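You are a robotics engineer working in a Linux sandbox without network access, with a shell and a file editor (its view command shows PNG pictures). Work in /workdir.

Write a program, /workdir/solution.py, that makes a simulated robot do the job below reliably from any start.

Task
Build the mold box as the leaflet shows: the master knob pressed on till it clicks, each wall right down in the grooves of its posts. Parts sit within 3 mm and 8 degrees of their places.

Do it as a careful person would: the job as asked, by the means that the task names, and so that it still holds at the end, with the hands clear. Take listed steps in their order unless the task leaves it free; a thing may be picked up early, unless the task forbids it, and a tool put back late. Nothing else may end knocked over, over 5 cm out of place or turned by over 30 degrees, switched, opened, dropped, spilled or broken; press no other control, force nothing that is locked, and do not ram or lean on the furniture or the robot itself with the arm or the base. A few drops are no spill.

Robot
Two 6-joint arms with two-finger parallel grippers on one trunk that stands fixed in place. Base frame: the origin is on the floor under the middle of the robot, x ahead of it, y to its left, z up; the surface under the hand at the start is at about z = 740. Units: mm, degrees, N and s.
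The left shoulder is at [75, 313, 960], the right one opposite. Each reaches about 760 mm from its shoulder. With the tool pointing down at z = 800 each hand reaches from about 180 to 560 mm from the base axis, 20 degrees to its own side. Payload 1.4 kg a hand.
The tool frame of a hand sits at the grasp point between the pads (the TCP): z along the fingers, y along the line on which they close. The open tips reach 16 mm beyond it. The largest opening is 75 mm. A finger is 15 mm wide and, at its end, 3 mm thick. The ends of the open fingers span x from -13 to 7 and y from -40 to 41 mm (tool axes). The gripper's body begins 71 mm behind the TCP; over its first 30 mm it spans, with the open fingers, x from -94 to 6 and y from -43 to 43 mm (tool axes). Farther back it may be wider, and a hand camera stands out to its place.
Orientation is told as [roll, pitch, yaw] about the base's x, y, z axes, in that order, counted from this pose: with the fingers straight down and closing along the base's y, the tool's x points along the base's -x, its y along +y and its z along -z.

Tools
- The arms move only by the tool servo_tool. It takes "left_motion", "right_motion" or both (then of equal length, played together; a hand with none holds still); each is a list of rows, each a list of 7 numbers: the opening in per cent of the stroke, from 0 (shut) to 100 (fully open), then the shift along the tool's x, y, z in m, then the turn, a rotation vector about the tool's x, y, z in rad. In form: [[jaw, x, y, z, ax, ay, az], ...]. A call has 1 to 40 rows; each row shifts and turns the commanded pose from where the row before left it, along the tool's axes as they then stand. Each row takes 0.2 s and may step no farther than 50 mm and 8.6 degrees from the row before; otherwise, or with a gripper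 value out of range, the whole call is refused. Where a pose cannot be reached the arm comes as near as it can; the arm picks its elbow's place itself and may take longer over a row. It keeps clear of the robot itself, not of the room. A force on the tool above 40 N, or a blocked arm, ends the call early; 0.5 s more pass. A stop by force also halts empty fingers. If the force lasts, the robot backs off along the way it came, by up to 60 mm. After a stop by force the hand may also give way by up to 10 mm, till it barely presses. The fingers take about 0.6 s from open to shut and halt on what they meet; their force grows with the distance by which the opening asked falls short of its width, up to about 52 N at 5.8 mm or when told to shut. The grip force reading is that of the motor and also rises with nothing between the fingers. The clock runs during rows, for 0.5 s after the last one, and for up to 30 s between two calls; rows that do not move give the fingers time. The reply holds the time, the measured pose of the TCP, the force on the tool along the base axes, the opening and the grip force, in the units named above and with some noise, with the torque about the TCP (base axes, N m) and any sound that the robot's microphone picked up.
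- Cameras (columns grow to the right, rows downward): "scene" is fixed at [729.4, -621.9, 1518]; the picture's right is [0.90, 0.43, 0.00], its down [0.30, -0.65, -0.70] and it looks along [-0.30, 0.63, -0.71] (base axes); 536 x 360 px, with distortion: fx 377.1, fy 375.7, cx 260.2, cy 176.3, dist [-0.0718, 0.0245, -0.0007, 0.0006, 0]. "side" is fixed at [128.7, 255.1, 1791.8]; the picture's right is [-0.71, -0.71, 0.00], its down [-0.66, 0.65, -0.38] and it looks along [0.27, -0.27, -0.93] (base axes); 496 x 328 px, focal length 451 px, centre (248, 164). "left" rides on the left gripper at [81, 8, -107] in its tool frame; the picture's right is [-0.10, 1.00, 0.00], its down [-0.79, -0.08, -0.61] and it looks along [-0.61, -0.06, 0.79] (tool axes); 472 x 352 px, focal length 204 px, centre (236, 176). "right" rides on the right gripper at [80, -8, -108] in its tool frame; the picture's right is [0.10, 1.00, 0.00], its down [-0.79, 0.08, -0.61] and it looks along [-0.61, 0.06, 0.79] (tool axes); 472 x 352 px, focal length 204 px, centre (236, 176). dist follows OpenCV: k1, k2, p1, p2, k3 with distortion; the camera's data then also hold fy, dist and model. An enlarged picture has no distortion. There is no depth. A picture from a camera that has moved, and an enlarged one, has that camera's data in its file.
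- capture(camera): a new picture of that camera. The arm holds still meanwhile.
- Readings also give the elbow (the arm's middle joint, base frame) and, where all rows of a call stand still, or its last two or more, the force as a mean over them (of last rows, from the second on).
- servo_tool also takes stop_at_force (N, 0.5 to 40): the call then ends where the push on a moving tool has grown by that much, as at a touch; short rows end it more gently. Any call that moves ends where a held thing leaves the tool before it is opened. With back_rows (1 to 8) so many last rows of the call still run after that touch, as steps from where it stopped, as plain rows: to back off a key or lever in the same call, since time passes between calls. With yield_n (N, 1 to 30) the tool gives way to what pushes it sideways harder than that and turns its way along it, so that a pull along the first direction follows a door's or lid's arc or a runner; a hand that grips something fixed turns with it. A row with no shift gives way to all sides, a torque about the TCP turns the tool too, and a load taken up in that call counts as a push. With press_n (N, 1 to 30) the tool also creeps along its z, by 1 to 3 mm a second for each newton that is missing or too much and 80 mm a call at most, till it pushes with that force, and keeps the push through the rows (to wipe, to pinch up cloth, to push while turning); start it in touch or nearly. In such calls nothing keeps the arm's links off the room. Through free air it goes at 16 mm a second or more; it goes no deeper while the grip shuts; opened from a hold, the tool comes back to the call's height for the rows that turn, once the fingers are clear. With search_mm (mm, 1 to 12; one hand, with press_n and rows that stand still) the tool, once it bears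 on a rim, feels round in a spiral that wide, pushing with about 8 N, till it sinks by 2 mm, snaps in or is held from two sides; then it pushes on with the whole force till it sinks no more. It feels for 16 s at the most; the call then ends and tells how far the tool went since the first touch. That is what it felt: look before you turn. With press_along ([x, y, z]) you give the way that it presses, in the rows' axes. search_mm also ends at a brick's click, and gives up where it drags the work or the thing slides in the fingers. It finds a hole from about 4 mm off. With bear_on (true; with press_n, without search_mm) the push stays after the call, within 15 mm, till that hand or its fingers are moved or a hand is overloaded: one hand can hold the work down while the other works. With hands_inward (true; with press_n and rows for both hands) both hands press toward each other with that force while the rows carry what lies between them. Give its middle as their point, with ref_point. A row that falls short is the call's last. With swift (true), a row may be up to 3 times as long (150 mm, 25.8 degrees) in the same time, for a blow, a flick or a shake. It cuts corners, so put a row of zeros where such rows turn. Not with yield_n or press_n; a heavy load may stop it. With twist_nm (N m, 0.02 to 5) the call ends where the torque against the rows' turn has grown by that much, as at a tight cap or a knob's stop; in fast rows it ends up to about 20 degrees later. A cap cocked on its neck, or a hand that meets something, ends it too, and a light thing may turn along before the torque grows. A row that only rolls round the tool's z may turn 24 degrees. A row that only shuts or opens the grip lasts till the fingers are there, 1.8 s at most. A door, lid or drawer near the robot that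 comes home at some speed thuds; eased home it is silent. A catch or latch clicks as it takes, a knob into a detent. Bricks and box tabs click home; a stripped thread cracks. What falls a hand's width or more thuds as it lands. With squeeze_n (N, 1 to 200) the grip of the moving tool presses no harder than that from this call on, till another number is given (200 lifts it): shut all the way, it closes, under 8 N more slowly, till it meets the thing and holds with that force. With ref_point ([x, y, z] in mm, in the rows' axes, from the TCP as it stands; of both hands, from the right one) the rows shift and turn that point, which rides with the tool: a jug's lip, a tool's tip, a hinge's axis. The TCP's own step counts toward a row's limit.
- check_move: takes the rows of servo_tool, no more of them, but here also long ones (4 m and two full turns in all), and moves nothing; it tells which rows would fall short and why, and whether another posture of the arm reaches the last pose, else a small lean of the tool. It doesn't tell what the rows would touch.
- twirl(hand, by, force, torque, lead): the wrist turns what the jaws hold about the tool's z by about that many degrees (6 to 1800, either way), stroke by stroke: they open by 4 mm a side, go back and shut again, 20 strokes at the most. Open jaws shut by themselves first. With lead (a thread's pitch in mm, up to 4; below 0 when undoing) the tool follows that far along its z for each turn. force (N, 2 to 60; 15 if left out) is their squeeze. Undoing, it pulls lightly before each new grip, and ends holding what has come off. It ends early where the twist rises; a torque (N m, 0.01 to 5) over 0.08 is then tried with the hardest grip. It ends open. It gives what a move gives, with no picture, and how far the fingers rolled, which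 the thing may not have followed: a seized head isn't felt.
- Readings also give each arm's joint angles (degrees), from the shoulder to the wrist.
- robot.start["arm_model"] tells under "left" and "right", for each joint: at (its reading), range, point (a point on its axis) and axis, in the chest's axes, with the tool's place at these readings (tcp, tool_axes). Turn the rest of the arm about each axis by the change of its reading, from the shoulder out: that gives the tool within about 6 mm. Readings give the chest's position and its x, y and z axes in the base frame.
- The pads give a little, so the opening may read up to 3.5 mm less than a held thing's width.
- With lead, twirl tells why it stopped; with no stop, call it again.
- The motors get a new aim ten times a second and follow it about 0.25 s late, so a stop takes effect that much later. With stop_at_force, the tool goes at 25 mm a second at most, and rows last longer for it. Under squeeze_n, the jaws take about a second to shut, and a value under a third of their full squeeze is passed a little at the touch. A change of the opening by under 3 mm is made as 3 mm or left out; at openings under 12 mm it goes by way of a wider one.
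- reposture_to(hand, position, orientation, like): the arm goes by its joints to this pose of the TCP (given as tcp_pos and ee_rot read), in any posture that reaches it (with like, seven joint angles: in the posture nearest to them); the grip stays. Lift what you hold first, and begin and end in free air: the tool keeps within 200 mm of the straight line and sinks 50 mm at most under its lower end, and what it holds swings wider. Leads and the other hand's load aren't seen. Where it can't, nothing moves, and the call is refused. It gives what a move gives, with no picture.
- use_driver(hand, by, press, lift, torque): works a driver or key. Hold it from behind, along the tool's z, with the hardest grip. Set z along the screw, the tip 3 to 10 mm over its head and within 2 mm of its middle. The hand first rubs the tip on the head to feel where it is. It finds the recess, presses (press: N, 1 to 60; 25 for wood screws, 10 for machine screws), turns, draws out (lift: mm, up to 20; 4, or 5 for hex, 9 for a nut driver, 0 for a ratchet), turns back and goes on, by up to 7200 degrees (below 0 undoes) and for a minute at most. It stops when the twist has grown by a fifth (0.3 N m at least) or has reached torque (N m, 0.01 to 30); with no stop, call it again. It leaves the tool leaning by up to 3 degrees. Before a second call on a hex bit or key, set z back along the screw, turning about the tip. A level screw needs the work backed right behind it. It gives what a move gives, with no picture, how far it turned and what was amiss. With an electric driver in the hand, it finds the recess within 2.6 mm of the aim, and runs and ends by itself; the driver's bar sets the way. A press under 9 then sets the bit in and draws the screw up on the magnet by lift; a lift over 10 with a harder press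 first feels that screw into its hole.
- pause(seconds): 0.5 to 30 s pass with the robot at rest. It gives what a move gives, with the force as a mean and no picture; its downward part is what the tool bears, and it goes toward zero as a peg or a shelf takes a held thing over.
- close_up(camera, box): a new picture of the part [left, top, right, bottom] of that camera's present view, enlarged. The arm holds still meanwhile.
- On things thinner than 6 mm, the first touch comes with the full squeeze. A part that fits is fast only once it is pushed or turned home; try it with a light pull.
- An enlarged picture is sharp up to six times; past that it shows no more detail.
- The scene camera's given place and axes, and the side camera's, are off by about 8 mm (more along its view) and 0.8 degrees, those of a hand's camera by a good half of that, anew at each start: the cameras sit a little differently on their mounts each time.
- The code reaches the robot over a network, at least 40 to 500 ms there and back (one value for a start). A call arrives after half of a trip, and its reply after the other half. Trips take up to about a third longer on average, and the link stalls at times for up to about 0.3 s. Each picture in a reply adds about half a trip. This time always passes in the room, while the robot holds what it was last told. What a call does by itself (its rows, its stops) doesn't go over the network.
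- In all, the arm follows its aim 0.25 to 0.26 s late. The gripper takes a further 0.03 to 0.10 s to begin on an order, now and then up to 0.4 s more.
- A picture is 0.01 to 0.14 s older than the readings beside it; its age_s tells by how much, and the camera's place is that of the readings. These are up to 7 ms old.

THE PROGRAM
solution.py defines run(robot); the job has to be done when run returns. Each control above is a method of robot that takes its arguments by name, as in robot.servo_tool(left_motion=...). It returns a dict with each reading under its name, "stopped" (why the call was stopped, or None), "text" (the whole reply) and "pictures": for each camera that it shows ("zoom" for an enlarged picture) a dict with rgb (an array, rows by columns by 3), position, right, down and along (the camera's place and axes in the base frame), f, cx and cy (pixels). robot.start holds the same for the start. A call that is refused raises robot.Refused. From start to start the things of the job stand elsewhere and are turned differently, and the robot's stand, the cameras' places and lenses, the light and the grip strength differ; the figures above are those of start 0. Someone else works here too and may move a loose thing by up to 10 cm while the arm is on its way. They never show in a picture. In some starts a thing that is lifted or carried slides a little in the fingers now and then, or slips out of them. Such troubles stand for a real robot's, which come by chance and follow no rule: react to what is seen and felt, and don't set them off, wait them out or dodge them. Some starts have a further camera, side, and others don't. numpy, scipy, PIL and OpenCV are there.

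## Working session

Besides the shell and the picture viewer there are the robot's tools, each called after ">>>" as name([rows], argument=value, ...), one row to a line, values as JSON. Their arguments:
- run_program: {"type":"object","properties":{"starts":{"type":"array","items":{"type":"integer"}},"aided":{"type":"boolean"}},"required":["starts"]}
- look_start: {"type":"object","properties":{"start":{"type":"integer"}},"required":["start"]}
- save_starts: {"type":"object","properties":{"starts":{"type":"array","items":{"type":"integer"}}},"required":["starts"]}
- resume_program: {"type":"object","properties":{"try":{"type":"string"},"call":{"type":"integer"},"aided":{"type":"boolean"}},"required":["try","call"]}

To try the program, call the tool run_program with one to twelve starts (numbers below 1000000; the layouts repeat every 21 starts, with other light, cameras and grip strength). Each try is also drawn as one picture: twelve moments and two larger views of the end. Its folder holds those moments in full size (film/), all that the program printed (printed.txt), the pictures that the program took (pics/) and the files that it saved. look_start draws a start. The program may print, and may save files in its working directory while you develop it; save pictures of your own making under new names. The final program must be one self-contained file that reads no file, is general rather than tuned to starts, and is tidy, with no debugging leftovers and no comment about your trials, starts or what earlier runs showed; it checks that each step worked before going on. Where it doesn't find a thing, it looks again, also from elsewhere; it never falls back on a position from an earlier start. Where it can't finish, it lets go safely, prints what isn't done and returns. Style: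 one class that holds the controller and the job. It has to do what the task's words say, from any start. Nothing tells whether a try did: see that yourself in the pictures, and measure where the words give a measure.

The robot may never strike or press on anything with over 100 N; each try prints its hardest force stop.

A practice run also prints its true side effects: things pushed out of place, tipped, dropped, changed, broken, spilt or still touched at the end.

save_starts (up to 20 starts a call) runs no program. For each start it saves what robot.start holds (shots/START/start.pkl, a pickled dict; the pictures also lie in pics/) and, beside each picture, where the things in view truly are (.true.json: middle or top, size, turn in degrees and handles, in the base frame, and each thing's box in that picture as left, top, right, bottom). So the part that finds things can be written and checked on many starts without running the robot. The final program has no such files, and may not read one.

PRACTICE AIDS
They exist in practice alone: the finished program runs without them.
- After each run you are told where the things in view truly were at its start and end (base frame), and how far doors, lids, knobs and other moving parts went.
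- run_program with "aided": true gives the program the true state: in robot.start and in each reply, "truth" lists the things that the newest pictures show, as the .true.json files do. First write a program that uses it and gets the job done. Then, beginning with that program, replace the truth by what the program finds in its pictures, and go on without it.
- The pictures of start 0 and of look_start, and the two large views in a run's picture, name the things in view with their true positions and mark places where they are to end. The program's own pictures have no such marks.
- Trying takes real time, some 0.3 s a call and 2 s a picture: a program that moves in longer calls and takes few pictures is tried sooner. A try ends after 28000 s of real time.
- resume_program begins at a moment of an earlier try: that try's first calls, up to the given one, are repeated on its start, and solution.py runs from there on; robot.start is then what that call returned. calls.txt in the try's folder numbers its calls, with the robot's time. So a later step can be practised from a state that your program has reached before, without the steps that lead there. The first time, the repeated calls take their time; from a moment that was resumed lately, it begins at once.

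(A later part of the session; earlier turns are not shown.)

```bash
cd /workdir && wc -l src/*.py && cat src/a_geom.py src/b_arm.py
```

```text
  179 src/a_geom.py
   59 src/b_arm.py
  250 src/c_vision.py
  204 src/d_models.py
  246 src/e_control.py
  150 src/f_see.py
  101 src/g_map.py
   94 src/h_plan.py
   51 src/i_hand.py
   86 src/j_pick.py
  219 src/k_place.py
   55 src/z_run.py
 1694 total
from collections import namedtuple
from dataclasses import dataclass
from itertools import product
from types import SimpleNamespace

import cv2
import numpy as np
from scipy.optimize import linear_sum_assignment
from scipy.spatial import ConvexHull
from scipy.spatial.transform import Rotation

# ---------------------------------------------------------------------------
# Rigid motions. A pose is a 4 x 4 matrix; lengths are in mm.
# ---------------------------------------------------------------------------

UP = np.array([0.0, 0.0, 1.0])
TOOL_DOWN = np.diag([-1.0, 1.0, -1.0])


def rotation(vector):
    return cv2.Rodrigues(np.asarray(vector, float))[0]


def rotation_vector(matrix):
    return Rotation.from_matrix(matrix).as_rotvec()


def pose_of(position=(0, 0, 0), matrix=None):
    pose = np.eye(4)
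    pose[:3, 3] = position
    if matrix is not None:
        pose[:3, :3] = matrix
    return pose


def upright(position, yaw=0.0):
    return pose_of(position, rotation(UP * np.radians(yaw)))


def inverse(pose):
    return pose_of(-pose[:3, :3].T @ pose[:3, 3], pose[:3, :3].T)


def apply(pose, points):
    return np.asarray(points, float) @ pose[:3, :3].T + pose[:3, 3]


def shifted(pose, shift):
    return pose_of(pose[:3, 3] + shift, pose[:3, :3])


def nudged(pose, step):
    """The pose shifted by step[:3] and turned about its own origin by step[3:]."""
    return pose_of(pose[:3, 3] + step[:3], rotation(step[3:]) @ pose[:3, :3])


def difference(pose, origin):
    """The step that nudges origin into pose."""
    turn = rotation_vector(pose[:3, :3] @ origin[:3, :3].T)
    return np.r_[pose[:3, 3] - origin[:3, 3], turn]


def gap(pose, other):
    """How far two poses are apart, in mm and in degrees."""
    step = difference(pose, other)
    return np.linalg.norm(step[:3]), np.degrees(np.linalg.norm(step[3:]))


def yaw_of(pose):
    return np.degrees(np.arctan2(pose[1, 0], pose[0, 0]))


def lean_of(pose):
    return np.degrees(np.arccos(np.clip(pose[2, 2], -1, 1)))


def wrapped(angle, period=360.0):
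    return (angle + period / 2) % period - period / 2


def tool_axes(yaw, tilt):
    """Fingers down, turned by yaw, and with their tips swung forward by tilt."""
    return rotation(UP * np.radians(yaw)) @ rotation([0, -np.radians(tilt), 0]) @ TOOL_DOWN


# ---------------------------------------------------------------------------
# Shapes. An edge is its two ends and the normals of its two faces; a solid is
# a convex body given by its planes.
# ---------------------------------------------------------------------------

Shape = namedtuple("Shape", "edges solids")
PLANES = 14


def solid(points):
    planes = np.unique(np.round(ConvexHull(points).equations, 4), axis=0)
    return np.vstack([planes, np.tile([0, 0, 0, -1e3], (PLANES - len(planes), 1))])[None]


def rectangle(x0, x1, y0, y1):
    return np.array([[x0, y0], [x1, y0], [x1, y1], [x0, y1]], float)


def square(half):
    return rectangle(-half, half, -half, half)


def circle(radius, count):
    angles = (np.arange(count) + 0.5) * 2 * np.pi / count
    return radius * np.c_[np.cos(angles), np.sin(angles)]


def ring(outline, z):
    return np.c_[outline, np.full(len(outline), float(z))]


def loft_edges(rings):
    """The edges of a body skinned over rings that run anticlockwise, bottom first."""
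    rings = np.array(rings)
    ahead = np.roll(rings, -1, axis=1)
    sides = np.cross(ahead[:-1] - rings[:-1], rings[1:] - rings[:-1])
    sides /= np.linalg.norm(sides, axis=2, keepdims=True)
    cap = np.broadcast_to(UP, sides[:1].shape)
    faces = np.concatenate([-cap, sides, cap])
    level = np.stack([rings, ahead, faces[:-1], faces[1:]], axis=2)
    rising = np.stack([rings[:-1], rings[1:], sides, np.roll(sides, 1, axis=1)], axis=2)
    return np.concatenate([level.reshape(-1, 4, 3), rising.reshape(-1, 4, 3)])


def loft(*rings):
    return Shape(loft_edges(rings), solid(np.vstack(rings)))


def box(x0, x1, y0, y1, z0, z1):
    outline = rectangle(x0, x1, y0, y1)
    return loft(ring(outline, z0), ring(outline, z1))


def lathe(*profile):
    """A round body from (radius, z) pairs, bottom first."""
    edges = loft_edges([ring(circle(radius, 32), z) for radius, z in profile])
    core = [ring(circle(radius - 0.1, 12), z) for radius, z in (profile[0], profile[-1])]
    return Shape(edges, solid(np.vstack(core)))


def joined(shapes):
    shapes = list(shapes)
    return Shape(np.concatenate([np.zeros((0, 4, 3))] + [s.edges for s in shapes]),
                 np.concatenate([np.zeros((0, PLANES, 4))] + [s.solids for s in shapes]))


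def placed(shape, pose):
    edges = shape.edges @ pose[:3, :3].T
    edges[:, :2] += pose[:3, 3]
    normals = shape.solids[..., :3] @ pose[:3, :3].T
    offsets = shape.solids[..., 3] - normals @ pose[:3, 3]
    return Shape(edges, np.concatenate([normals, offsets[..., None]], axis=2))


def hidden(points, eye, solids):
    """Which of the points lie in or behind one of the solids, seen from eye."""
    covered = np.zeros(len(points), bool)
    for planes in solids:
        start = planes[:, :3] @ eye + planes[:, 3] + 0.05
        rate = (points - eye) @ planes[:, :3].T + 1e-12
        crossing = -start / rate
        enters = np.where(rate < 0, crossing, 0).max(axis=1)
        leaves = np.where(rate > 0, crossing, 1).min(axis=1)
        covered |= np.maximum(enters, 0) < np.minimum(leaves, 1)
    return covered


def clearances(points, solids):
    """For each point, a lower bound on its distance from the nearest of the solids."""
    heights = solids[..., :3] @ points.T + solids[..., 3:]
    return heights.max(axis=1).min(axis=0)


NOTHING = joined([])

# ---------------------------------------------------------------------------
# An arm. Its six angles turn about z, y, y, y, x and z of its root, and are
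# zero with the upper arm upright and the fingers straight down.
# ---------------------------------------------------------------------------

JOINT_AXES = np.eye(3)[[2, 1, 1, 1, 0, 2]]
JOINT_POINTS = np.array([[0, 0, 0], [20, 0, 0], [20, 0, 264], [265, 0, 324],
                         [265, 0, 250], [265, 0, 250]], float)
TOOL_AT_ZERO = pose_of((221, 0, 83.7), TOOL_DOWN)
WRIST_IN_TOOL = apply(inverse(TOOL_AT_ZERO), JOINT_POINTS[5])
JOINT_LIMITS = np.radians([[-140, -87, -68, -177, -87, -117], [140, 117, 84, -3, 87, 117]])
LINK_WEIGHTS = np.array([12.0, 10.0, 13.0])


def forward(root, angles):
    """The tool's pose, and a point on each joint's axis with its direction."""
    pose, points, axes = root, [], []
    for point, axis, angle in zip(JOINT_POINTS, JOINT_AXES, angles):
        points.append(apply(pose, point))
        axes.append(pose[:3, :3] @ axis)
        turn = rotation(axis * angle)
        pose = pose @ pose_of(point - turn @ point, turn)
    return pose @ TOOL_AT_ZERO, np.array(points), np.array(axes)


def backward(root, poses):
    """The angles for each of the tool poses; out of reach, the arm is stretched."""
    local = inverse(root) @ poses
    wrist = local[..., :3, :3] @ WRIST_IN_TOOL + local[..., :3, 3]
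    swing = np.arctan2(wrist[..., 1], wrist[..., 0])
    cos, sin = np.cos(swing)[..., None], np.sin(swing)[..., None]
    x, y, z = np.moveaxis(local[..., :3, :3] @ TOOL_DOWN, -2, 0)
    x, y = cos * x + sin * y, cos * y - sin * x
    pitch = np.arctan2(x[..., 2], z[..., 2])
    roll = np.arcsin(np.clip(-y[..., 2], -1, 1))
    spin = np.arctan2(y[..., 0], y[..., 1])
    upper, fore, drop = np.diff(JOINT_POINTS[1:5], axis=0)
    out = np.hypot(wrist[..., 0], wrist[..., 1]) - JOINT_POINTS[1, 0] - drop[2] * np.sin(pitch)
    high = wrist[..., 2] - drop[2] * np.cos(pitch)
    a, b = np.linalg.norm(upper), np.linalg.norm(fore)
    bend = np.arccos(np.clip((out ** 2 + high ** 2 - a * a - b * b) / (2 * a * b), -1, 1))
    shoulder = np.arctan2(out, high) - np.arctan2(b * np.sin(bend), a + b * np.cos(bend))
    elbow = bend - np.arctan2(fore[0], fore[2])
    return np.stack([swing, shoulder, elbow, pitch - shoulder - elbow, roll, spin], axis=-1)


def leeway(angles):
    """How far, in degrees, the joints are from the nearest of their limits."""
    return np.degrees(np.minimum(angles - JOINT_LIMITS[0], JOINT_LIMITS[1] - angles).min(axis=-1))


def gravity_torques(root, angles):
    """Roughly what the links' weight puts on each joint, in N m."""
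    tool, points, axes = forward(root, angles)
    middles = (points[1:4] + np.array([points[2], points[3], tool[:3, 3]])) / 2
    torques = np.cross(middles[None] - points[:, None], -UP) * LINK_WEIGHTS[:, None] / 1000
    carried = np.arange(3) >= np.minimum(np.arange(6) - 1, 2)[:, None]
    return np.einsum("jl,jlk,jk->j", carried, torques, axes)
```

```bash
cd /workdir && cat src/c_vision.py
```

```text
# ---------------------------------------------------------------------------
# Pictures: colours, projecting, and fitting a shape's edges to them.
# ---------------------------------------------------------------------------

View = namedtuple("View", "tones pose f centre")
Fit = namedtuple("Fit", "pose information support count")


def camera_pose(picture):
    axes = np.c_[picture["right"], picture["down"], picture["along"]]
    return pose_of(picture["position"], Rotation.from_matrix(axes).as_matrix())


def view_of(picture, pose, grey):
    """A picture with its camera's pose, smoothed and scaled so that grey reads 100."""
    tones = cv2.GaussianBlur(picture["rgb"].astype(np.float32), (0, 0), 0.7)
    centre = np.array([picture["cx"], picture["cy"]]) - 0.5
    return View(tones * np.float32(100 / grey), pose, picture["f"], centre)


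def tint_of(view, colour):
    """From 0 to 1, how well each pixel has the colour."""
    red, green, blue = np.moveaxis(view.tones / (view.tones.sum(2, keepdims=True) + 30), 2, 0)
    if colour == "blue":
        level = (blue - red - 0.08) / 0.16
    elif colour == "red":
        level = (red - green - 0.17) / 0.12
    elif colour == "wood":
        level = np.minimum((green - blue - 0.03) / 0.06, (0.27 - red + green) / 0.06)
    elif colour == "green":
        level = (green - red - 0.01) / 0.04
    elif colour == "white":
        level = (view.tones.min(axis=2) - 125) / 50
    else:
        level = (110 - view.tones.mean(axis=2)) / 90
    return np.clip(level, 0, 1)


def project(view, points):
    local = apply(inverse(view.pose), points)
    return view.f * local[..., :2] / np.maximum(local[..., 2:], 1e-3) + view.centre


def in_frame(view, pixels, border=0.0):
    size = np.array(view.tones.shape[1::-1]) - 1
    return ((pixels >= border) & (pixels <= size - border)).all(axis=-1)


def sample(image, pixels):
    flat = pixels.reshape(len(pixels), -1, 2).astype(np.float32)
    values = [cv2.remap(image, flat[first:first + 30000], None, cv2.INTER_LINEAR,
                        borderMode=cv2.BORDER_REPLICATE) for first in range(0, len(flat), 30000)]
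    return np.concatenate(values).reshape(pixels.shape[:-1] + image.shape[2:])


def edge_points(view, shape, screens, spacing=5.0):
    """Points on the visible creases and outlines of a shape.

    Returns the points, their pixels, the edges' normals in the picture (on an
    outline they point away from the shape) and which points are on an outline.
    """
    eye = view.pose[:3, 3]
    first, last, one, two = shape.edges.transpose(1, 0, 2)
    front_one, front_two = (np.sum(face * (eye - first), axis=1) > 0 for face in (one, two))
    outline = front_one != front_two
    crease = front_one & front_two & (np.sum(one * two, axis=1) < 0.5)
    ahead = np.minimum((first - eye) @ view.pose[:3, 2], (last - eye) @ view.pose[:3, 2]) > 15
    run = project(view, last) - project(view, first)
    length = np.linalg.norm(run, axis=1)
    counts = np.clip(np.round(length / spacing), 1, 120).astype(int)
    counts *= (outline | crease) & ahead & (length > 0.7)
    edge = np.repeat(np.arange(len(counts)), counts)
    share = (np.arange(len(edge)) - (np.cumsum(counts) - counts)[edge] + 0.5) / counts[edge]
    points = first[edge] + share[:, None] * (last - first)[edge]
    pixels = project(view, points)
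    keep = in_frame(view, pixels, 4)
    keep[keep] = ~hidden(points[keep], eye, np.concatenate([shape.solids, screens.solids]))
    edge, points, pixels = edge[keep], points[keep], pixels[keep]
    normals = run[edge][:, ::-1] * [1, -1] / length[edge, None]
    outward = project(view, points + 0.1 * (one + two)[edge]) - pixels
    normals *= np.where(np.sum(outward * normals, axis=1) < 0, -1, 1)[:, None]
    return points, pixels, normals, outline[edge]


def edge_offsets(image, pixels, normals, span):
    """For each pixel, how far along its normal the likeliest edge lies, and how clear it is.

    In an image of tones any step in colour is an edge; in a tint, only a fall.
    """
    steps = np.arange(-np.ceil(span) - 2, np.ceil(span) + 2.1, 0.5)
    tangents = normals[:, ::-1] * [1, -1]
    line = pixels[:, None] + steps[:, None] * normals[:, None]
    profile = sum(sample(image, line + side * tangents[:, None]) for side in range(-2, 3)) / 5
    if image.ndim == 3:
        slope = np.linalg.norm(profile[:, 2:] - profile[:, :-2], axis=2)
        contrast = slope[:, 1:-1] / (profile[:, 2:-2].mean(axis=2) + 30)
    else:
        slope = np.maximum(profile[:, :-2] - profile[:, 2:], 0)
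        contrast = slope[:, 1:-1] / 2
    before, here, after = slope[:, :-2], slope[:, 1:-1], slope[:, 2:]
    peak = (here >= before) & (here > after) & (contrast > 0.03)
    places = steps[2:-2]
    merit = peak * np.sqrt(np.minimum(contrast, 0.4)) * np.exp(-(places / span) ** 2)
    rows, best = np.arange(len(pixels)), merit.argmax(axis=1)
    a, b, c = before[rows, best], here[rows, best], after[rows, best]
    offsets = places[best] + 0.25 * (a - c) / np.minimum(a - 2 * b + c, -1e-6)
    clear = np.where(merit[rows, best] > 0, np.minimum(contrast[rows, best] / 0.1, 1), 0)
    return np.where(clear > 0, offsets, span), clear


def edge_rates(view, points, normals, origin):
    """How fast each edge point moves along its normal, in pixels, as its shape is nudged."""
    local = apply(inverse(view.pose), points)
    depth = local[:, 2:]
    along = -np.sum(normals * local[:, :2], axis=1, keepdims=True) / depth
    rates = (np.c_[normals, along] * view.f / depth) @ view.pose[:3, :3].T
    return np.c_[rates, np.cross(points - origin, rates)]


def fit_shape(views, shape, pose, belief, screens=NOTHING, spans=(5, 3, 2, 1.5), colour=None):
    """The pose at which the shape's edges lie on those in the views.

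    belief is the expected pose with its information matrix, screens are things
    that may stand in front of the shape, and spans are how many pixels each
    round searches. With a colour, only the outline of that tint is fitted.
    """
    images = [tint_of(view, colour) if colour else view.tones for view in views]
    fit = Fit(pose, np.zeros((6, 6)), 0.0, 0)
    for span in spans:
        found = []
        for view, image in zip(views, images):
            points, pixels, normals, outline = edge_points(view, placed(shape, pose), screens)
            used = outline | (colour is None)
            if used.any():
                found.append((edge_rates(view, points[used], normals[used], pose[:3, 3]),
                              *edge_offsets(image, pixels[used], normals[used], span)))
        if not found:
            return Fit(pose, np.zeros((6, 6)), 0.0, 0)
        rates, offsets, clear = map(np.concatenate, zip(*found))
        pull, step = belief[1] @ difference(belief[0], pose), np.zeros(6)
        for scale in span * np.array([1.0, 0.7, 0.5, 0.35, 0.3, 0.3]):
            misses = offsets - rates @ step
            weights = clear / (1 + (misses / scale) ** 2) ** 2 / max(1.0, span / 2) ** 2
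            information = (rates.T * weights) @ rates
            step = np.linalg.solve(information + belief[1], rates.T @ (weights * offsets) + pull)
        pose = nudged(pose, step)
        agree = (np.abs(offsets - rates @ step) < max(1.0, span / 2)) & (clear > 0)
        fit = Fit(pose, information, agree.mean(), len(agree))
    return fit


def believed(pose, mm, degrees):
    """A belief that something lies at pose, give or take so much along and about each axis."""
    sigma = np.r_[np.broadcast_to(mm, 3), np.radians(np.broadcast_to(degrees, 3))]
    return pose, np.diag(sigma ** -2.0)


def slide_to_match(view, shape, pose, colour, reach, screens=NOTHING):
    """The shift across the view, of up to reach pixels, that lays a shape's outline on a tint's."""
    points, pixels, normals, outline = edge_points(view, placed(shape, pose), screens)
    if outline.sum() < 5:
        return np.zeros(3)
    stride = max(1.0, reach / 15)
    every = max(1, outline.sum() // 80)
    pixels, normals = pixels[outline][::every], normals[outline][::every]
    soft = cv2.GaussianBlur(tint_of(view, colour), (0, 0), stride)
    steps = np.arange(-reach, reach + 0.1, stride)
    shifts = np.stack(np.meshgrid(steps, steps), axis=-1).reshape(-1, 2)
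    grid, across = pixels[:, None] + shifts, 1.5 * stride * normals[:, None]
    score = (sample(soft, grid - across) - sample(soft, grid + across)).mean(axis=0)
    best = np.argmax(score * (1 - 0.15 * np.sum(shifts ** 2, axis=1) / reach ** 2))
    depth = (points.mean(axis=0) - view.pose[:3, 3]) @ view.pose[:3, 2]
    return view.pose[:3, :2] @ shifts[best] * depth / view.f


def merit_of(fit):
    return (fit.support - 0.5) * fit.count


def best_fit(view, kind, guesses, mm, degrees, screens, reach):
    """The best fit of a thing from any of the guesses, each up to reach pixels off."""
    rough = []
    for guess, shape in product(guesses, kind.outlines):
        belief = believed(guess, mm, degrees)
        pose = shifted(guess, slide_to_match(view, shape, guess, kind.colour, reach, screens))
        rough.append((fit_shape([view], shape, pose, belief, screens, (12, 8, 5, 3), kind.colour),
                      belief))
    least = max(fit.support for fit, _ in rough) - 0.2
    return max((fit_shape([view], kind.shape, fit.pose, belief, screens, (4, 3, 2, 1.5))
                for fit, belief in rough if fit.support >= least), key=merit_of)


def sweep(view, tint, kind, places, rests, screens):
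    """The likeliest pose of a thing, on one of the places and in one of the rests, with its score."""
    soft = cv2.blur(tint, (7, 7))
    best = (0.0, None)
    for rest in rests:
        core, rim = (apply(rest, points) for points in kind.probes)
        pixels = project(view, places + core.mean(axis=0))
        likely = places[in_frame(view, pixels) & (sample(soft, pixels) > 0.2)]
        likely = likely[~hidden(likely + core.mean(axis=0), view.pose[:3, 3], screens.solids)]
        if len(likely):
            inner, outer = project(view, likely[:, None] + core), project(view, likely[:, None] + rim)
            score = ((sample(tint, inner) * in_frame(view, inner)).mean(axis=1)
                     - sample(tint, outer).mean(axis=1))
            if score.max() > best[0]:
                best = (score.max(), shifted(rest, likely[score.argmax()]))
    return best


def blank(view, tint, points):
    """Clears the tint where the body that the points span is seen."""
    if (apply(inverse(view.pose), points)[:, 2] > 10).all():
        cv2.fillConvexPoly(tint, cv2.convexHull(np.int32(np.round(project(view, points)))), 0)


def shown_share(view, kind, pose, screens):
    """How much of a thing's colour shows where it should; None if it is out of sight."""
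    points = apply(pose, kind.probes[0])
    pixels = project(view, points)
    open_to_view = in_frame(view, pixels) & ~hidden(points, view.pose[:3, 3], screens.solids)
    if open_to_view.mean() < 0.5:
        return None
    return sample(tint_of(view, kind.colour), pixels[open_to_view]).mean()


def table_grid(step, far):
    x, y = np.meshgrid(np.arange(240, far, step), np.arange(-620, 620, step))
    return np.c_[x.ravel(), y.ravel(), np.full(x.size, TABLE)]

def by_notches(view, pose, screens):
    """A post's pose, turned so that its grooves lie where its top is notched; None if unsure."""
    marks = np.array([[(x, y + dy, POST_HEIGHT) for x in (8, 9, 10) for dy in (-0.8, 0, 0.8)]
                      for y in (0, -6, 6)])
    turns = [pose @ upright((0, 0, 0), turn) for turn in (0, 90, 180, 270)]
    eye, contrasts = view.pose[:3, 3], []
    if apply(inverse(pose), eye)[2] < POST_HEIGHT + 0.15 * gap(view.pose, pose)[0]:
        return None
    for turned in turns:
        points = apply(turned, marks)
        pixels = project(view, points)
        notch, *flanks = sample(view.tones, pixels).mean(axis=1)
        contrast = min(np.linalg.norm(notch - flank) / np.linalg.norm(flank) for flank in flanks)
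        seen = in_frame(view, pixels).all() and not hidden(points[:, 4], eye, screens.solids).any()
        contrasts.append(min(contrast, 0.3) if seen else 0.15)
    pairs = contrasts + np.roll(contrasts, -1)
    log("notches", np.array(contrasts), level=1)  # DBG
    return turns[pairs.argmax()] if np.diff(np.sort(pairs))[-1] > 0.1 else None
```

```bash
cd /workdir && cat src/d_models.py src/e_control.py
```

```text
# ---------------------------------------------------------------------------
# The things of the job and the hand. A thing's origin is the middle of its
# foot; the plate's is the middle of its top.
# ---------------------------------------------------------------------------

TABLE = 740.0
PLATE_HEIGHT = 11.8
PEG_X, PEG_Y, PEG_HEIGHT, PIN_HEIGHT = 40.0, 52.0, 16.5, 10.5
POST_HEIGHT = 50.0
SLOT_FLOOR, HOLDER_HEIGHT = 4.0, 16.0


@dataclass(eq=False)
class Kind:
    name: str
    shape: Shape
    colour: str
    low: np.ndarray
    high: np.ndarray
    outlines: list
    probes: tuple


def kind_of(name, shape, colour, size, bottom=0.0, lit_part=None, probes=None):
    """A kind of thing.

    In the shade its colour may show on the lit part alone. The probes are
    points that have its colour, and points around it that do not.
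    """
    half = np.array(size) / 2
    middle = UP * (bottom + half[2])
    if probes is None:
        grid = np.array(list(product((-1, -0.5, 0, 0.5, 1), repeat=3)))
        core = middle + 0.6 * half * np.array(list(product((-1, 0, 1), repeat=3)))
        probes = (core[clearances(core, shape.solids) < 0],
                  middle + grid[(np.abs(grid) == 1).sum(axis=1) >= 2] * (1.05 * half + 8))
    return Kind(name, shape, colour, middle - half, middle + half,
                [shape, lit_part] if lit_part else [shape], probes)


def plate_shape():
    peg = loft(ring(square(3.5), 0), ring(square(3.5), PEG_HEIGHT - 1.8),
               ring(square(2.3), PEG_HEIGHT))
    pin = lathe((3.7, 0), (3.7, PIN_HEIGHT - 1.5), (2.6, PIN_HEIGHT))
    tabs = [box(-12, 12, y, y + 22, 1.2 - PLATE_HEIGHT, 5 - PLATE_HEIGHT) for y in (74, -96)]
    pegs = [placed(peg, pose_of((x, y, 0))) for x in (PEG_X, -PEG_X) for y in (PEG_Y, -PEG_Y)]
    return joined([box(-62, 62, -74, 74, 1.2 - PLATE_HEIGHT, 0), pin] + tabs + pegs)


def post_shape(half=11.0, groove=2.5, back=6.5):
    """A post has grooves in its +x and +y faces."""
    outline = np.array([[-half, -half], [half, -half], [half, -groove], [back, -groove],
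                        [back, groove], [half, groove], [half, half], [groove, half],
                        [groove, back], [-groove, back], [-groove, half], [-half, half]])
    pieces = [(-half, back, -half, back), (-half, half, -half, -groove),
              (-half, -groove, -half, half), (groove, half, groove, half)]
    return Shape(loft_edges([ring(outline, 0), ring(outline, POST_HEIGHT)]),
                 joined(box(*piece, 0, POST_HEIGHT) for piece in pieces).solids)


def wall_shape(half):
    """A wall tapers towards its lower and its upper edge."""
    full, edge = rectangle(-half, half, -2, 2), rectangle(2 - half, half - 2, -0.9, 0.9)
    return loft(ring(edge, 0), ring(full, 3), ring(full, 47), ring(edge, 50))


def knob_shape():
    """The knob's head has eight flats, the first of them towards +x."""
    corners = np.radians(np.add.outer(np.arange(0, 360, 45), [-17.8, 17.8]).ravel())
    outline = 21.05 * np.c_[np.cos(corners), np.sin(corners)]
    head = Shape(loft_edges([ring(outline, 11.1), ring(outline, 24.8)]),
                 lathe((20.1, 11.1), (20.1, 24.8)).solids)
    rings = [ring(circle(20.5 * np.cos(angle), 32), 26.1 + 4 * np.sin(angle))
             for angle in np.radians([0, 15, 30, 45, 60, 72, 84])]
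    dome = Shape(loft_edges(rings)[32:], solid(np.vstack([ring(circle(19.5, 12), 26.1), 30.1 * UP])))
    return joined([lathe((11.05, 0), (11.05, 11.1)), head, dome])


def leaflet_kind(half=210.0, depth=96.5, ridge=38.0, top=265.0):
    """The leaflet faces -x and leans back; it is known by its foot."""
    shape = loft(ring(rectangle(-depth, depth, -half, half), 0),
                 ring(rectangle(ridge, ridge + 1, -half, half), top))
    along = np.linspace(12 - half, half - 12, 9)
    face = [(z * (depth + ridge) / top - depth, y, z) for y in along for z in (12, 30)]
    table = [(-depth - 15, y, 0) for y in along]
    table += [(x - depth, y, 0) for x in (5, 15, 25, 35) for y in (half + 30, -half - 30)]
    return kind_of("leaflet", shape, "white", (2 * depth, 2 * half, top),
                   probes=(np.array(face), np.array(table)))


PLATE = kind_of("plate", plate_shape(), "white", (124, 148, PLATE_HEIGHT), -PLATE_HEIGHT,
                lit_part=box(-62, 62, -74, 74, -0.2, 0))
LEAFLET = leaflet_kind()
HOLDER = kind_of("holder", box(-56, 56, -82, 82, 0, HOLDER_HEIGHT), "wood",
                 (112, 164, HOLDER_HEIGHT))
KNOB = kind_of("knob", knob_shape(), "red", (41, 41, 30))
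POST = kind_of("post", post_shape(), "blue", (22, 22, POST_HEIGHT))
LONG_WALL = kind_of("long wall", wall_shape(45), "green", (90, 4, 50))
SHORT_WALL = kind_of("short wall", wall_shape(33), "green", (66, 4, 50))
WALLS = (LONG_WALL, SHORT_WALL)
SLOTS = ((-66, LONG_WALL), (-22, SHORT_WALL), (22, LONG_WALL), (66, SHORT_WALL))

# The places on the plate, in the order of building: the poses that will do, and how high
# over the plate a part's foot first meets what it goes onto or into.
Site = namedtuple("Site", "kind poses entry")


def site(kind, x, y, yaws, entry):
    return Site(kind, np.array([upright((x, y, 0), yaw) for yaw in yaws]), entry)


STEPS = (
    [site(KNOB, 0, 0, range(0, 360, 30), PIN_HEIGHT - 1.5)],
    [site(POST, PEG_X, -PEG_Y, [90], PEG_HEIGHT), site(POST, PEG_X, PEG_Y, [180], PEG_HEIGHT)],
    [site(POST, -PEG_X, -PEG_Y, [0], PEG_HEIGHT), site(POST, -PEG_X, PEG_Y, [270], PEG_HEIGHT)],
    [site(LONG_WALL, PEG_X, 0, [90, 270], POST_HEIGHT)],
    [site(LONG_WALL, -PEG_X, 0, [90, 270], POST_HEIGHT)],
    [site(SHORT_WALL, 0, y, [0, 180], POST_HEIGHT) for y in (PEG_Y, -PEG_Y)],
)

# A grasp is the tool's pose on a part, the part's width there, and what speaks against it.
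Grasps = namedtuple("Grasps", "poses widths drawbacks")


def grasps_of(width, yaws, spots, tilts=range(-20, 66, 5)):
    """Each spot is the TCP's distance back from the part's middle, its height and a drawback."""
    rows = [(upright((0, 0, 0), yaw) @ pose_of((-back, 0, z), tool_axes(0, tilt)), width, drawback)
            for yaw, (back, z, drawback), tilt in product(yaws, spots, tilts)]
    return Grasps(*map(np.array, zip(*rows)))


WALL_SPOTS = ((0, 38, 0.0), (10, 38, 0.3), (-10, 38, 0.5), (20, 40, 1.0), (0, 46, 2.0), (12, 47, 2.5))
GRASPS = {
    KNOB: grasps_of(40.5, range(0, 360, 15), ((2, 23, 0.0), (8, 26, 1.0)), range(10, 56, 5)),
    POST: grasps_of(22.0, range(0, 360, 90), ((0, 38, 0.0), (7, 44, 1.0), (10, 50, 3.0))),
    LONG_WALL: grasps_of(4.0, (0, 180), WALL_SPOTS),
    SHORT_WALL: grasps_of(4.0, (0, 180), WALL_SPOTS),
}


def squared(hold, kind):
    """A part's pose in the tool, set square and midway between the pads."""
    across = hold[1, :3] * [1, 1, 0] if kind is KNOB else np.round(hold[1, :3])
    turn = Rotation.align_vectors([[0, 1, 0]], [hold[:3, :3] @ across])[0].as_matrix()
    hold = pose_of(matrix=turn) @ hold
    return shifted(hold, [0, -apply(hold, (kind.low + kind.high) / 2)[1], 0])


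def believed_held(pose, tool, kind):
    """A belief in a held part's pose, which the pads fix in three ways out of six."""
    rates = np.eye(6)
    rates[:3, 3:] = np.cross(np.eye(3), tool[:3, 3] - pose[:3, 3]).T
    rates = np.kron(np.eye(2), tool[:3, :3].T) @ rates
    degrees = 3.0 if kind is KNOB else (1.0, 4.0, 1.0)
    return pose, rates.T @ believed(pose, (3.0, 0.7, 3.0), degrees)[1] @ rates


FULL_OPENING = 75.0
FINGER_RINGS = ((-68, -94, 4.0, 27.0), (-45, -60.8, 3.07, 19.6), (-6.7, -24.2, 0.08, 4.75),
                (16, -6.6, 0.0, 1.87))


def finger_rings(opening, side):
    """A finger's cross-sections from its root to its tip, in the tool's frame."""
    return [ring(rectangle(back, 7, *sorted(side * (opening / 2 + np.array([inner, outer])))), z)
            for z, back, inner, outer in FINGER_RINGS]


def hand_shape(opening):
    """The gripper; only the fingers' ends are known well enough to have edges."""
    fingers = [finger_rings(opening, side) for side in (1, -1)]
    edges = np.concatenate([loft_edges(rings[1:]) for rings in fingers])
    pieces = [loft(*rings[at:at + 2]) for rings in fingers for at in range(3)]
    return Shape(edges[edges[:, :2, 2].max(axis=1) > -40],
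                 joined(pieces + [box(-94, 9, -50, 50, -170, -62)]).solids)


HAND = kind_of("hand", joined([box(-94, 9, -62, 62, -240, -62), box(-60, 9, -45, 45, -62, 16),
                               box(9, 102, -28, 28, -135, -92)]), "dark", (204, 124, 256), -240,
               probes=())
LINK = kind_of("link", box(-55, 55, -55, 55, -40, 300), "dark", (110, 110, 340), -40, probes=())


def lattice(low, high, step):
    """Points on the faces of a box."""
    axes = [np.linspace(a, b, int(np.ceil((b - a) / step)) + 1) for a, b in zip(low, high)]
    points = np.array(list(product(*axes)))
    return points[((points == low) | (points == high)).any(axis=1)]


def hand_points(opening):
    """Points over the fingers, and over the rest of the hand with its camera."""
    fingers = []
    for side in (1, -1):
        rings = np.array(finger_rings(opening, side))
        for first, last, count in zip(rings[:-1], rings[1:], (2, 5, 5)):
            for section in np.linspace(first, last, count + 1)[1:]:
                across = int(np.ptp(section[:, 0]) / 10) + 2
                fingers += [np.linspace(section[0], section[1], across),
                            np.linspace(section[3], section[2], across)]
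    body = [lattice((-94, -62, -105), (9, 62, -68), 22), lattice((-85, -42, -210), (0, 42, -125), 45),
            lattice((62, -28, -135), (102, 28, -92), 22), lattice((15, -8, -125), (60, 8, -100), 25)]
    return np.vstack(fingers), np.vstack(body)


# ---------------------------------------------------------------------------
# The controller and the job.
# ---------------------------------------------------------------------------

# An arm's errors: six joint offsets, six sags per N m, and a nudge of its camera about the TCP.
ERROR_MEAN = np.r_[np.zeros(6), np.radians([0, 0, 0.2, 0.1, 0.3, 0]), np.zeros(6)]
ERROR_SPREAD = np.r_[np.radians([2.5] * 6 + [0.01, 0.1, 0.1, 0.2, 0.3, 0.1]), [0.7] * 3,
                     np.radians([0.5] * 3)]
MODEL_SPREAD = np.r_[[0.3] * 3, np.radians([0.08] * 3)]
BACKLASH = np.radians(0.1)
DEAD_BAND = np.radians([0.2, 0.45, 0.55, 0.5, 0.27, 0.3])
STIFFNESS = np.array([80.0, 80.0, 80.0, 10.0, 10.0, 10.0])
USUAL_TORQUES = np.array([0, 9.0, 5.0, 0.5, 0, 0])

ROW_DECIMALS = 4
PATIENCE = 4
SEATED = 2.0
STAND_OFF = 50.0
PICK_SPARE, RELEASE_SPARE = 18.0, 12.0
REGRASP_COSTS = {KNOB: 3.0, POST: 3.0, LONG_WALL: 20.0, SHORT_WALL: 20.0}


@dataclass(eq=False)
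class Thing:
    kind: Kind
    pose: np.ndarray
    on: object


class Setback(Exception):
    """A step did not work."""


class MoldBox:
    """Builds the mold box with two soft arms, by what their hand cameras see."""

    def __init__(self, robot):
        self.robot, self.reply = robot, robot.start
        self.arms = [self.new_arm("right", -1), self.new_arm("left", 1)]
        self.plate = None
        self.things = []
        self.sightings = []
        self.snapped = False
        self.finished = False

    def new_arm(self, name, side):
        start = self.robot.start
        chest = pose_of(start["chest position"], np.array(start["chest axes"]).T)
        x, y, _ = start["arm_model"][name]["point"][0]
        picture = start["pictures"][name]
        arm = SimpleNamespace(name=name, side=side, root=upright(apply(chest, (x, y, 0))),
                              errors=ERROR_MEAN.copy(), lead=np.zeros(6), jaw=FULL_OPENING,
                              held=None, hold=None, grasp=None, site=None, learnt=False, astray=False)
        arm.aim = self.reading(arm)
        arm.mount = inverse(arm.aim) @ camera_pose(picture)
        arm.grey = np.full(3, 100.0)
        arm.frame = view_of(picture, arm.mount, arm.grey)
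        return arm

    # -- Where a hand is ----------------------------------------------------

    def reading(self, arm):
        """The tool's pose as the motors tell it."""
        turn = Rotation.from_euler("xyz", self.reply[arm.name + "_ee_rot"], degrees=True)
        return pose_of(self.reply[arm.name + "_tcp_pos"], turn.as_matrix() @ TOOL_DOWN)

    def opening(self, arm):
        return self.reply[arm.name + "_gripper_width"]

    def joint_errors(self, arm, angles):
        return arm.errors[:6] + arm.errors[6:12] * gravity_torques(arm.root, angles)

    def tool(self, arm, reading=None):
        """The tool's true pose at a reading, by default the latest."""
        angles = backward(arm.root, self.reading(arm) if reading is None else reading)
        return forward(arm.root, angles + self.joint_errors(arm, angles))[0]

    def angles_for(self, arm, pose):
        """The motors' angles that put the tool at a true pose."""
        true = backward(arm.root, pose)
        return true - self.joint_errors(arm, true - arm.errors[:6])

    def reading_for(self, arm, pose):
        return forward(arm.root, self.angles_for(arm, pose))[0]

    def mount(self, arm):
        """The camera's true pose on the tool."""
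        return nudged(np.eye(4), arm.errors[12:]) @ arm.mount

    def calibrate(self):
        """Fits both arms' errors and the plate's place to all sightings of the plate."""
        size = len(ERROR_MEAN)
        for _ in range(3):
            information = np.diag(np.r_[ERROR_SPREAD, ERROR_SPREAD, 100, 100, 1] ** -2.0)
            pull = information @ np.r_[np.concatenate([ERROR_MEAN - arm.errors
                                                       for arm in self.arms]), 0, 0, 0]
            for seen in self.sightings:
                arm = self.arms[seen.arm]
                tool, points, axes = forward(
                    arm.root, seen.angles + arm.errors[:6] + arm.errors[6:12] * seen.torques)
                plate = tool @ self.mount(arm) @ seen.plate
                miss = difference(self.plate.pose, plate)
                joints = np.c_[np.cross(axes, plate[:3, 3] - points), axes].T
                own = tool[:3, :3].T
                shifts = np.c_[own, np.zeros((3, 3))].T
                turns = np.c_[np.cross(own, plate[:3, 3] - tool[:3, 3]), own].T
                rates = np.zeros((6, len(pull)))
                rates[:, seen.arm * size:][:, :size] = np.c_[joints, joints * seen.torques,
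                                                             shifts, turns]
                rates[[0, 1, 5], [-3, -2, -1]] = -1
                weight = np.linalg.inv(seen.noise + np.outer(joints[:, 0], joints[:, 0])
                                       * BACKLASH ** 2)
                information += rates.T @ weight @ rates
                pull += rates.T @ weight @ miss
            step = np.linalg.solve(information, pull)
            for index, arm in enumerate(self.arms):
                arm.errors = arm.errors + step[index * size:][:size]
            self.plate.pose = nudged(self.plate.pose, np.r_[step[-3:-1], 0, 0, 0, step[-1]])

    # -- Moving -------------------------------------------------------------

    def send(self, arm, aims):
        """Plays one row for each aim, or more where the step is long."""
        rows, ends = [], []
        for aim in aims:
            for end in self.line(arm, aim, 48.0, 8.0):
                step = inverse(arm.aim) @ end
                row = np.round(np.r_[step[:3, 3] / 1000, rotation_vector(step[:3, :3])], ROW_DECIMALS)
                rows.append([100 * arm.jaw / FULL_OPENING] + row.tolist())
                arm.aim = arm.aim @ pose_of(1000 * row[:3], rotation(row[3:]))
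                ends.append(arm.aim)
        for first in range(0, len(rows), 40):
            arm.aim = ends[first:first + 40][-1]
            self.reply = self.robot.servo_tool(**{arm.name + "_motion": rows[first:first + 40]})
            self.snapped |= any(sound in self.reply["text"] for sound in ("snap", "click"))
            log("send", arm.name, len(rows), difference(self.reading(arm), arm.aim)[:3], self.reply[arm.name + "_contact_force"], self.reply["stopped"], level=1)  # DBG
            if remarks(self.reply): log("remark", remarks(self.reply))  # DBG
            if self.reply["stopped"]:
                arm.aim, arm.astray = self.reading(arm), True
                raise Setback(f"the {arm.name} arm was {self.reply['stopped']}")

    def restate_aim(self, arm):
        """In free air, makes sure of the commanded pose, which a stop leaves in doubt."""
        aim = shifted(self.reading(arm), UP * 8)
        turn = Rotation.from_matrix(aim[:3, :3] @ TOOL_DOWN).as_euler("xyz", degrees=True)
        try:
            self.reply = self.robot.reposture_to(
                hand=arm.name, position=aim[:3, 3].tolist(), orientation=turn.tolist(),
                like=self.reply[arm.name + "_joint angles"])
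        except self.robot.Refused as e:
            log("REFUSED", e)  # DBG
            return
        arm.aim, arm.astray = aim, False

    def line(self, arm, aim, pace=20.0, turn=5.0):
        """Aims along a straight line to an aim, at most pace mm apart."""
        step = difference(aim, arm.aim)
        count = int(max(gap(aim, arm.aim) / np.array([pace, turn]))) + 1
        return [nudged(arm.aim, step * share) for share in np.linspace(0, 1, count + 1)[1:]]

    def set_jaw(self, arm, opening):
        arm.jaw = float(np.clip(opening, 0, FULL_OPENING))
        self.send(arm, [arm.aim] * 3)

    def obstacles(self, *without):
        """The things that no hand holds, but for those named."""
        without += tuple(arm.held for arm in self.arms)
        return [(thing.kind, self.place_of(thing)) for thing in self.things if thing not in without]

    def other(self, arm):
        return self.arms[1 - self.arms.index(arm)]

    def limbs(self, arm, tool):
        """An arm's hand, forearm and upper arm as obstacles, with its tool at a pose."""
        joints = forward(arm.root, backward(arm.root, tool))[1]
        links = [pose_of(first, Rotation.align_vectors([last - first], [UP])[0].as_matrix())
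                 for first, last in zip(joints[1:3], joints[2:4])]
        return [(HAND, tool)] + [(LINK, link) for link in links]

    def place_of(self, thing):
        return self.place_of(thing.on) @ thing.pose if thing.on else thing.pose

    def clearance(self, points, poses, obstacles, enough=16.0):
        """For each pose of the points, how near they come to the table or an obstacle."""
        x, y, z = np.float32(np.swapaxes(poses[:, :3], 0, 1)) @ np.float32(ring(points, 1).T)
        nearest = np.minimum(z.min(axis=1) - TABLE, enough)
        for kind, pose in obstacles:
            corners = self.around(kind, pose, enough)
            low, high = corners.min(axis=0), corners.max(axis=0) + UP * PEG_HEIGHT * (kind is PLATE)
            close = np.nonzero((z < high[2]) & (x > low[0]) & (x < high[0])
                               & (y > low[1]) & (y < high[1]))
            local = apply(inverse(pose), np.c_[x[close], y[close], z[close]])
            np.minimum.at(nearest, close[0], clearances(local, kind.shape.solids))
        return nearest

    def route(self, arm, stops):
        """True poses and aims along a way through the stops, by the joints."""
        angles = np.array([np.clip(self.angles_for(arm, stop), *JOINT_LIMITS) for stop in stops])
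        path = []
        for first, last in zip(angles[:-1], angles[1:]):
            way = [forward(arm.root, between)[0] for between in np.linspace(first, last, 9)]
            longest = np.max([gap(*pair) for pair in zip(way[1:], way)], axis=0)
            count = int(8 * max(longest / [30.0, 6.0])) + 1
            path += list(np.linspace(first, last, count + 1)[1:])
        aims = [forward(arm.root, between)[0] for between in path]
        return np.array([self.tool(arm, aim) for aim in aims]), aims

    def travel(self, arm, goal):
        """Takes the hand, with what it holds, over everything to a pose in free air."""
        self.park(self.other(arm))
        self.fly(arm, goal)

    def way(self, arm, goal):
        """The aims of a free way to a pose, or None."""
        if leeway(self.angles_for(arm, goal)) < -2:
            return None
        start = self.tool(arm, arm.aim)
        points = np.vstack(hand_points(max(arm.jaw, self.opening(arm))))
        if arm.held:
            points = np.vstack([points, apply(arm.hold, lattice(arm.held.kind.low,
                                                                arm.held.kind.high, 12))])
        obstacles = self.obstacles() + self.limbs(self.other(arm), self.tool(self.other(arm)))
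        margin = min(15.0, self.clearance(points, np.array([start, goal]), obstacles).min() - 1)
        ready = pose_of((380, 180 * arm.side, 960), tool_axes(0, 15))
        for detour, lift in product(([], [ready]), (0, 25, 50, 90, 140)):
            level = max(start[2, 3], goal[2, 3]) + lift
            high = [shifted(pose, UP * (min(level - pose[2, 3], 40 + lift))) for pose in (start, goal)]
            poses, aims = self.route(arm, [start, high[0], *detour, high[1], goal])
            if self.clearance(points, poses, obstacles).min() >= margin:
                return aims + aims[-1:]
        return None

    def fly(self, arm, goal):
        if arm.astray:
            self.restate_aim(arm)
        aims = self.way(arm, goal)
        if aims is None:
            raise Setback(f"there is no free way for the {arm.name} hand")
        self.send(arm, aims)

    def park(self, arm):
        aside = pose_of((280, 450 * arm.side, 980), tool_axes(0, 5))
        if gap(self.tool(arm), aside)[0] > 50:
            self.fly(arm, aside)
```

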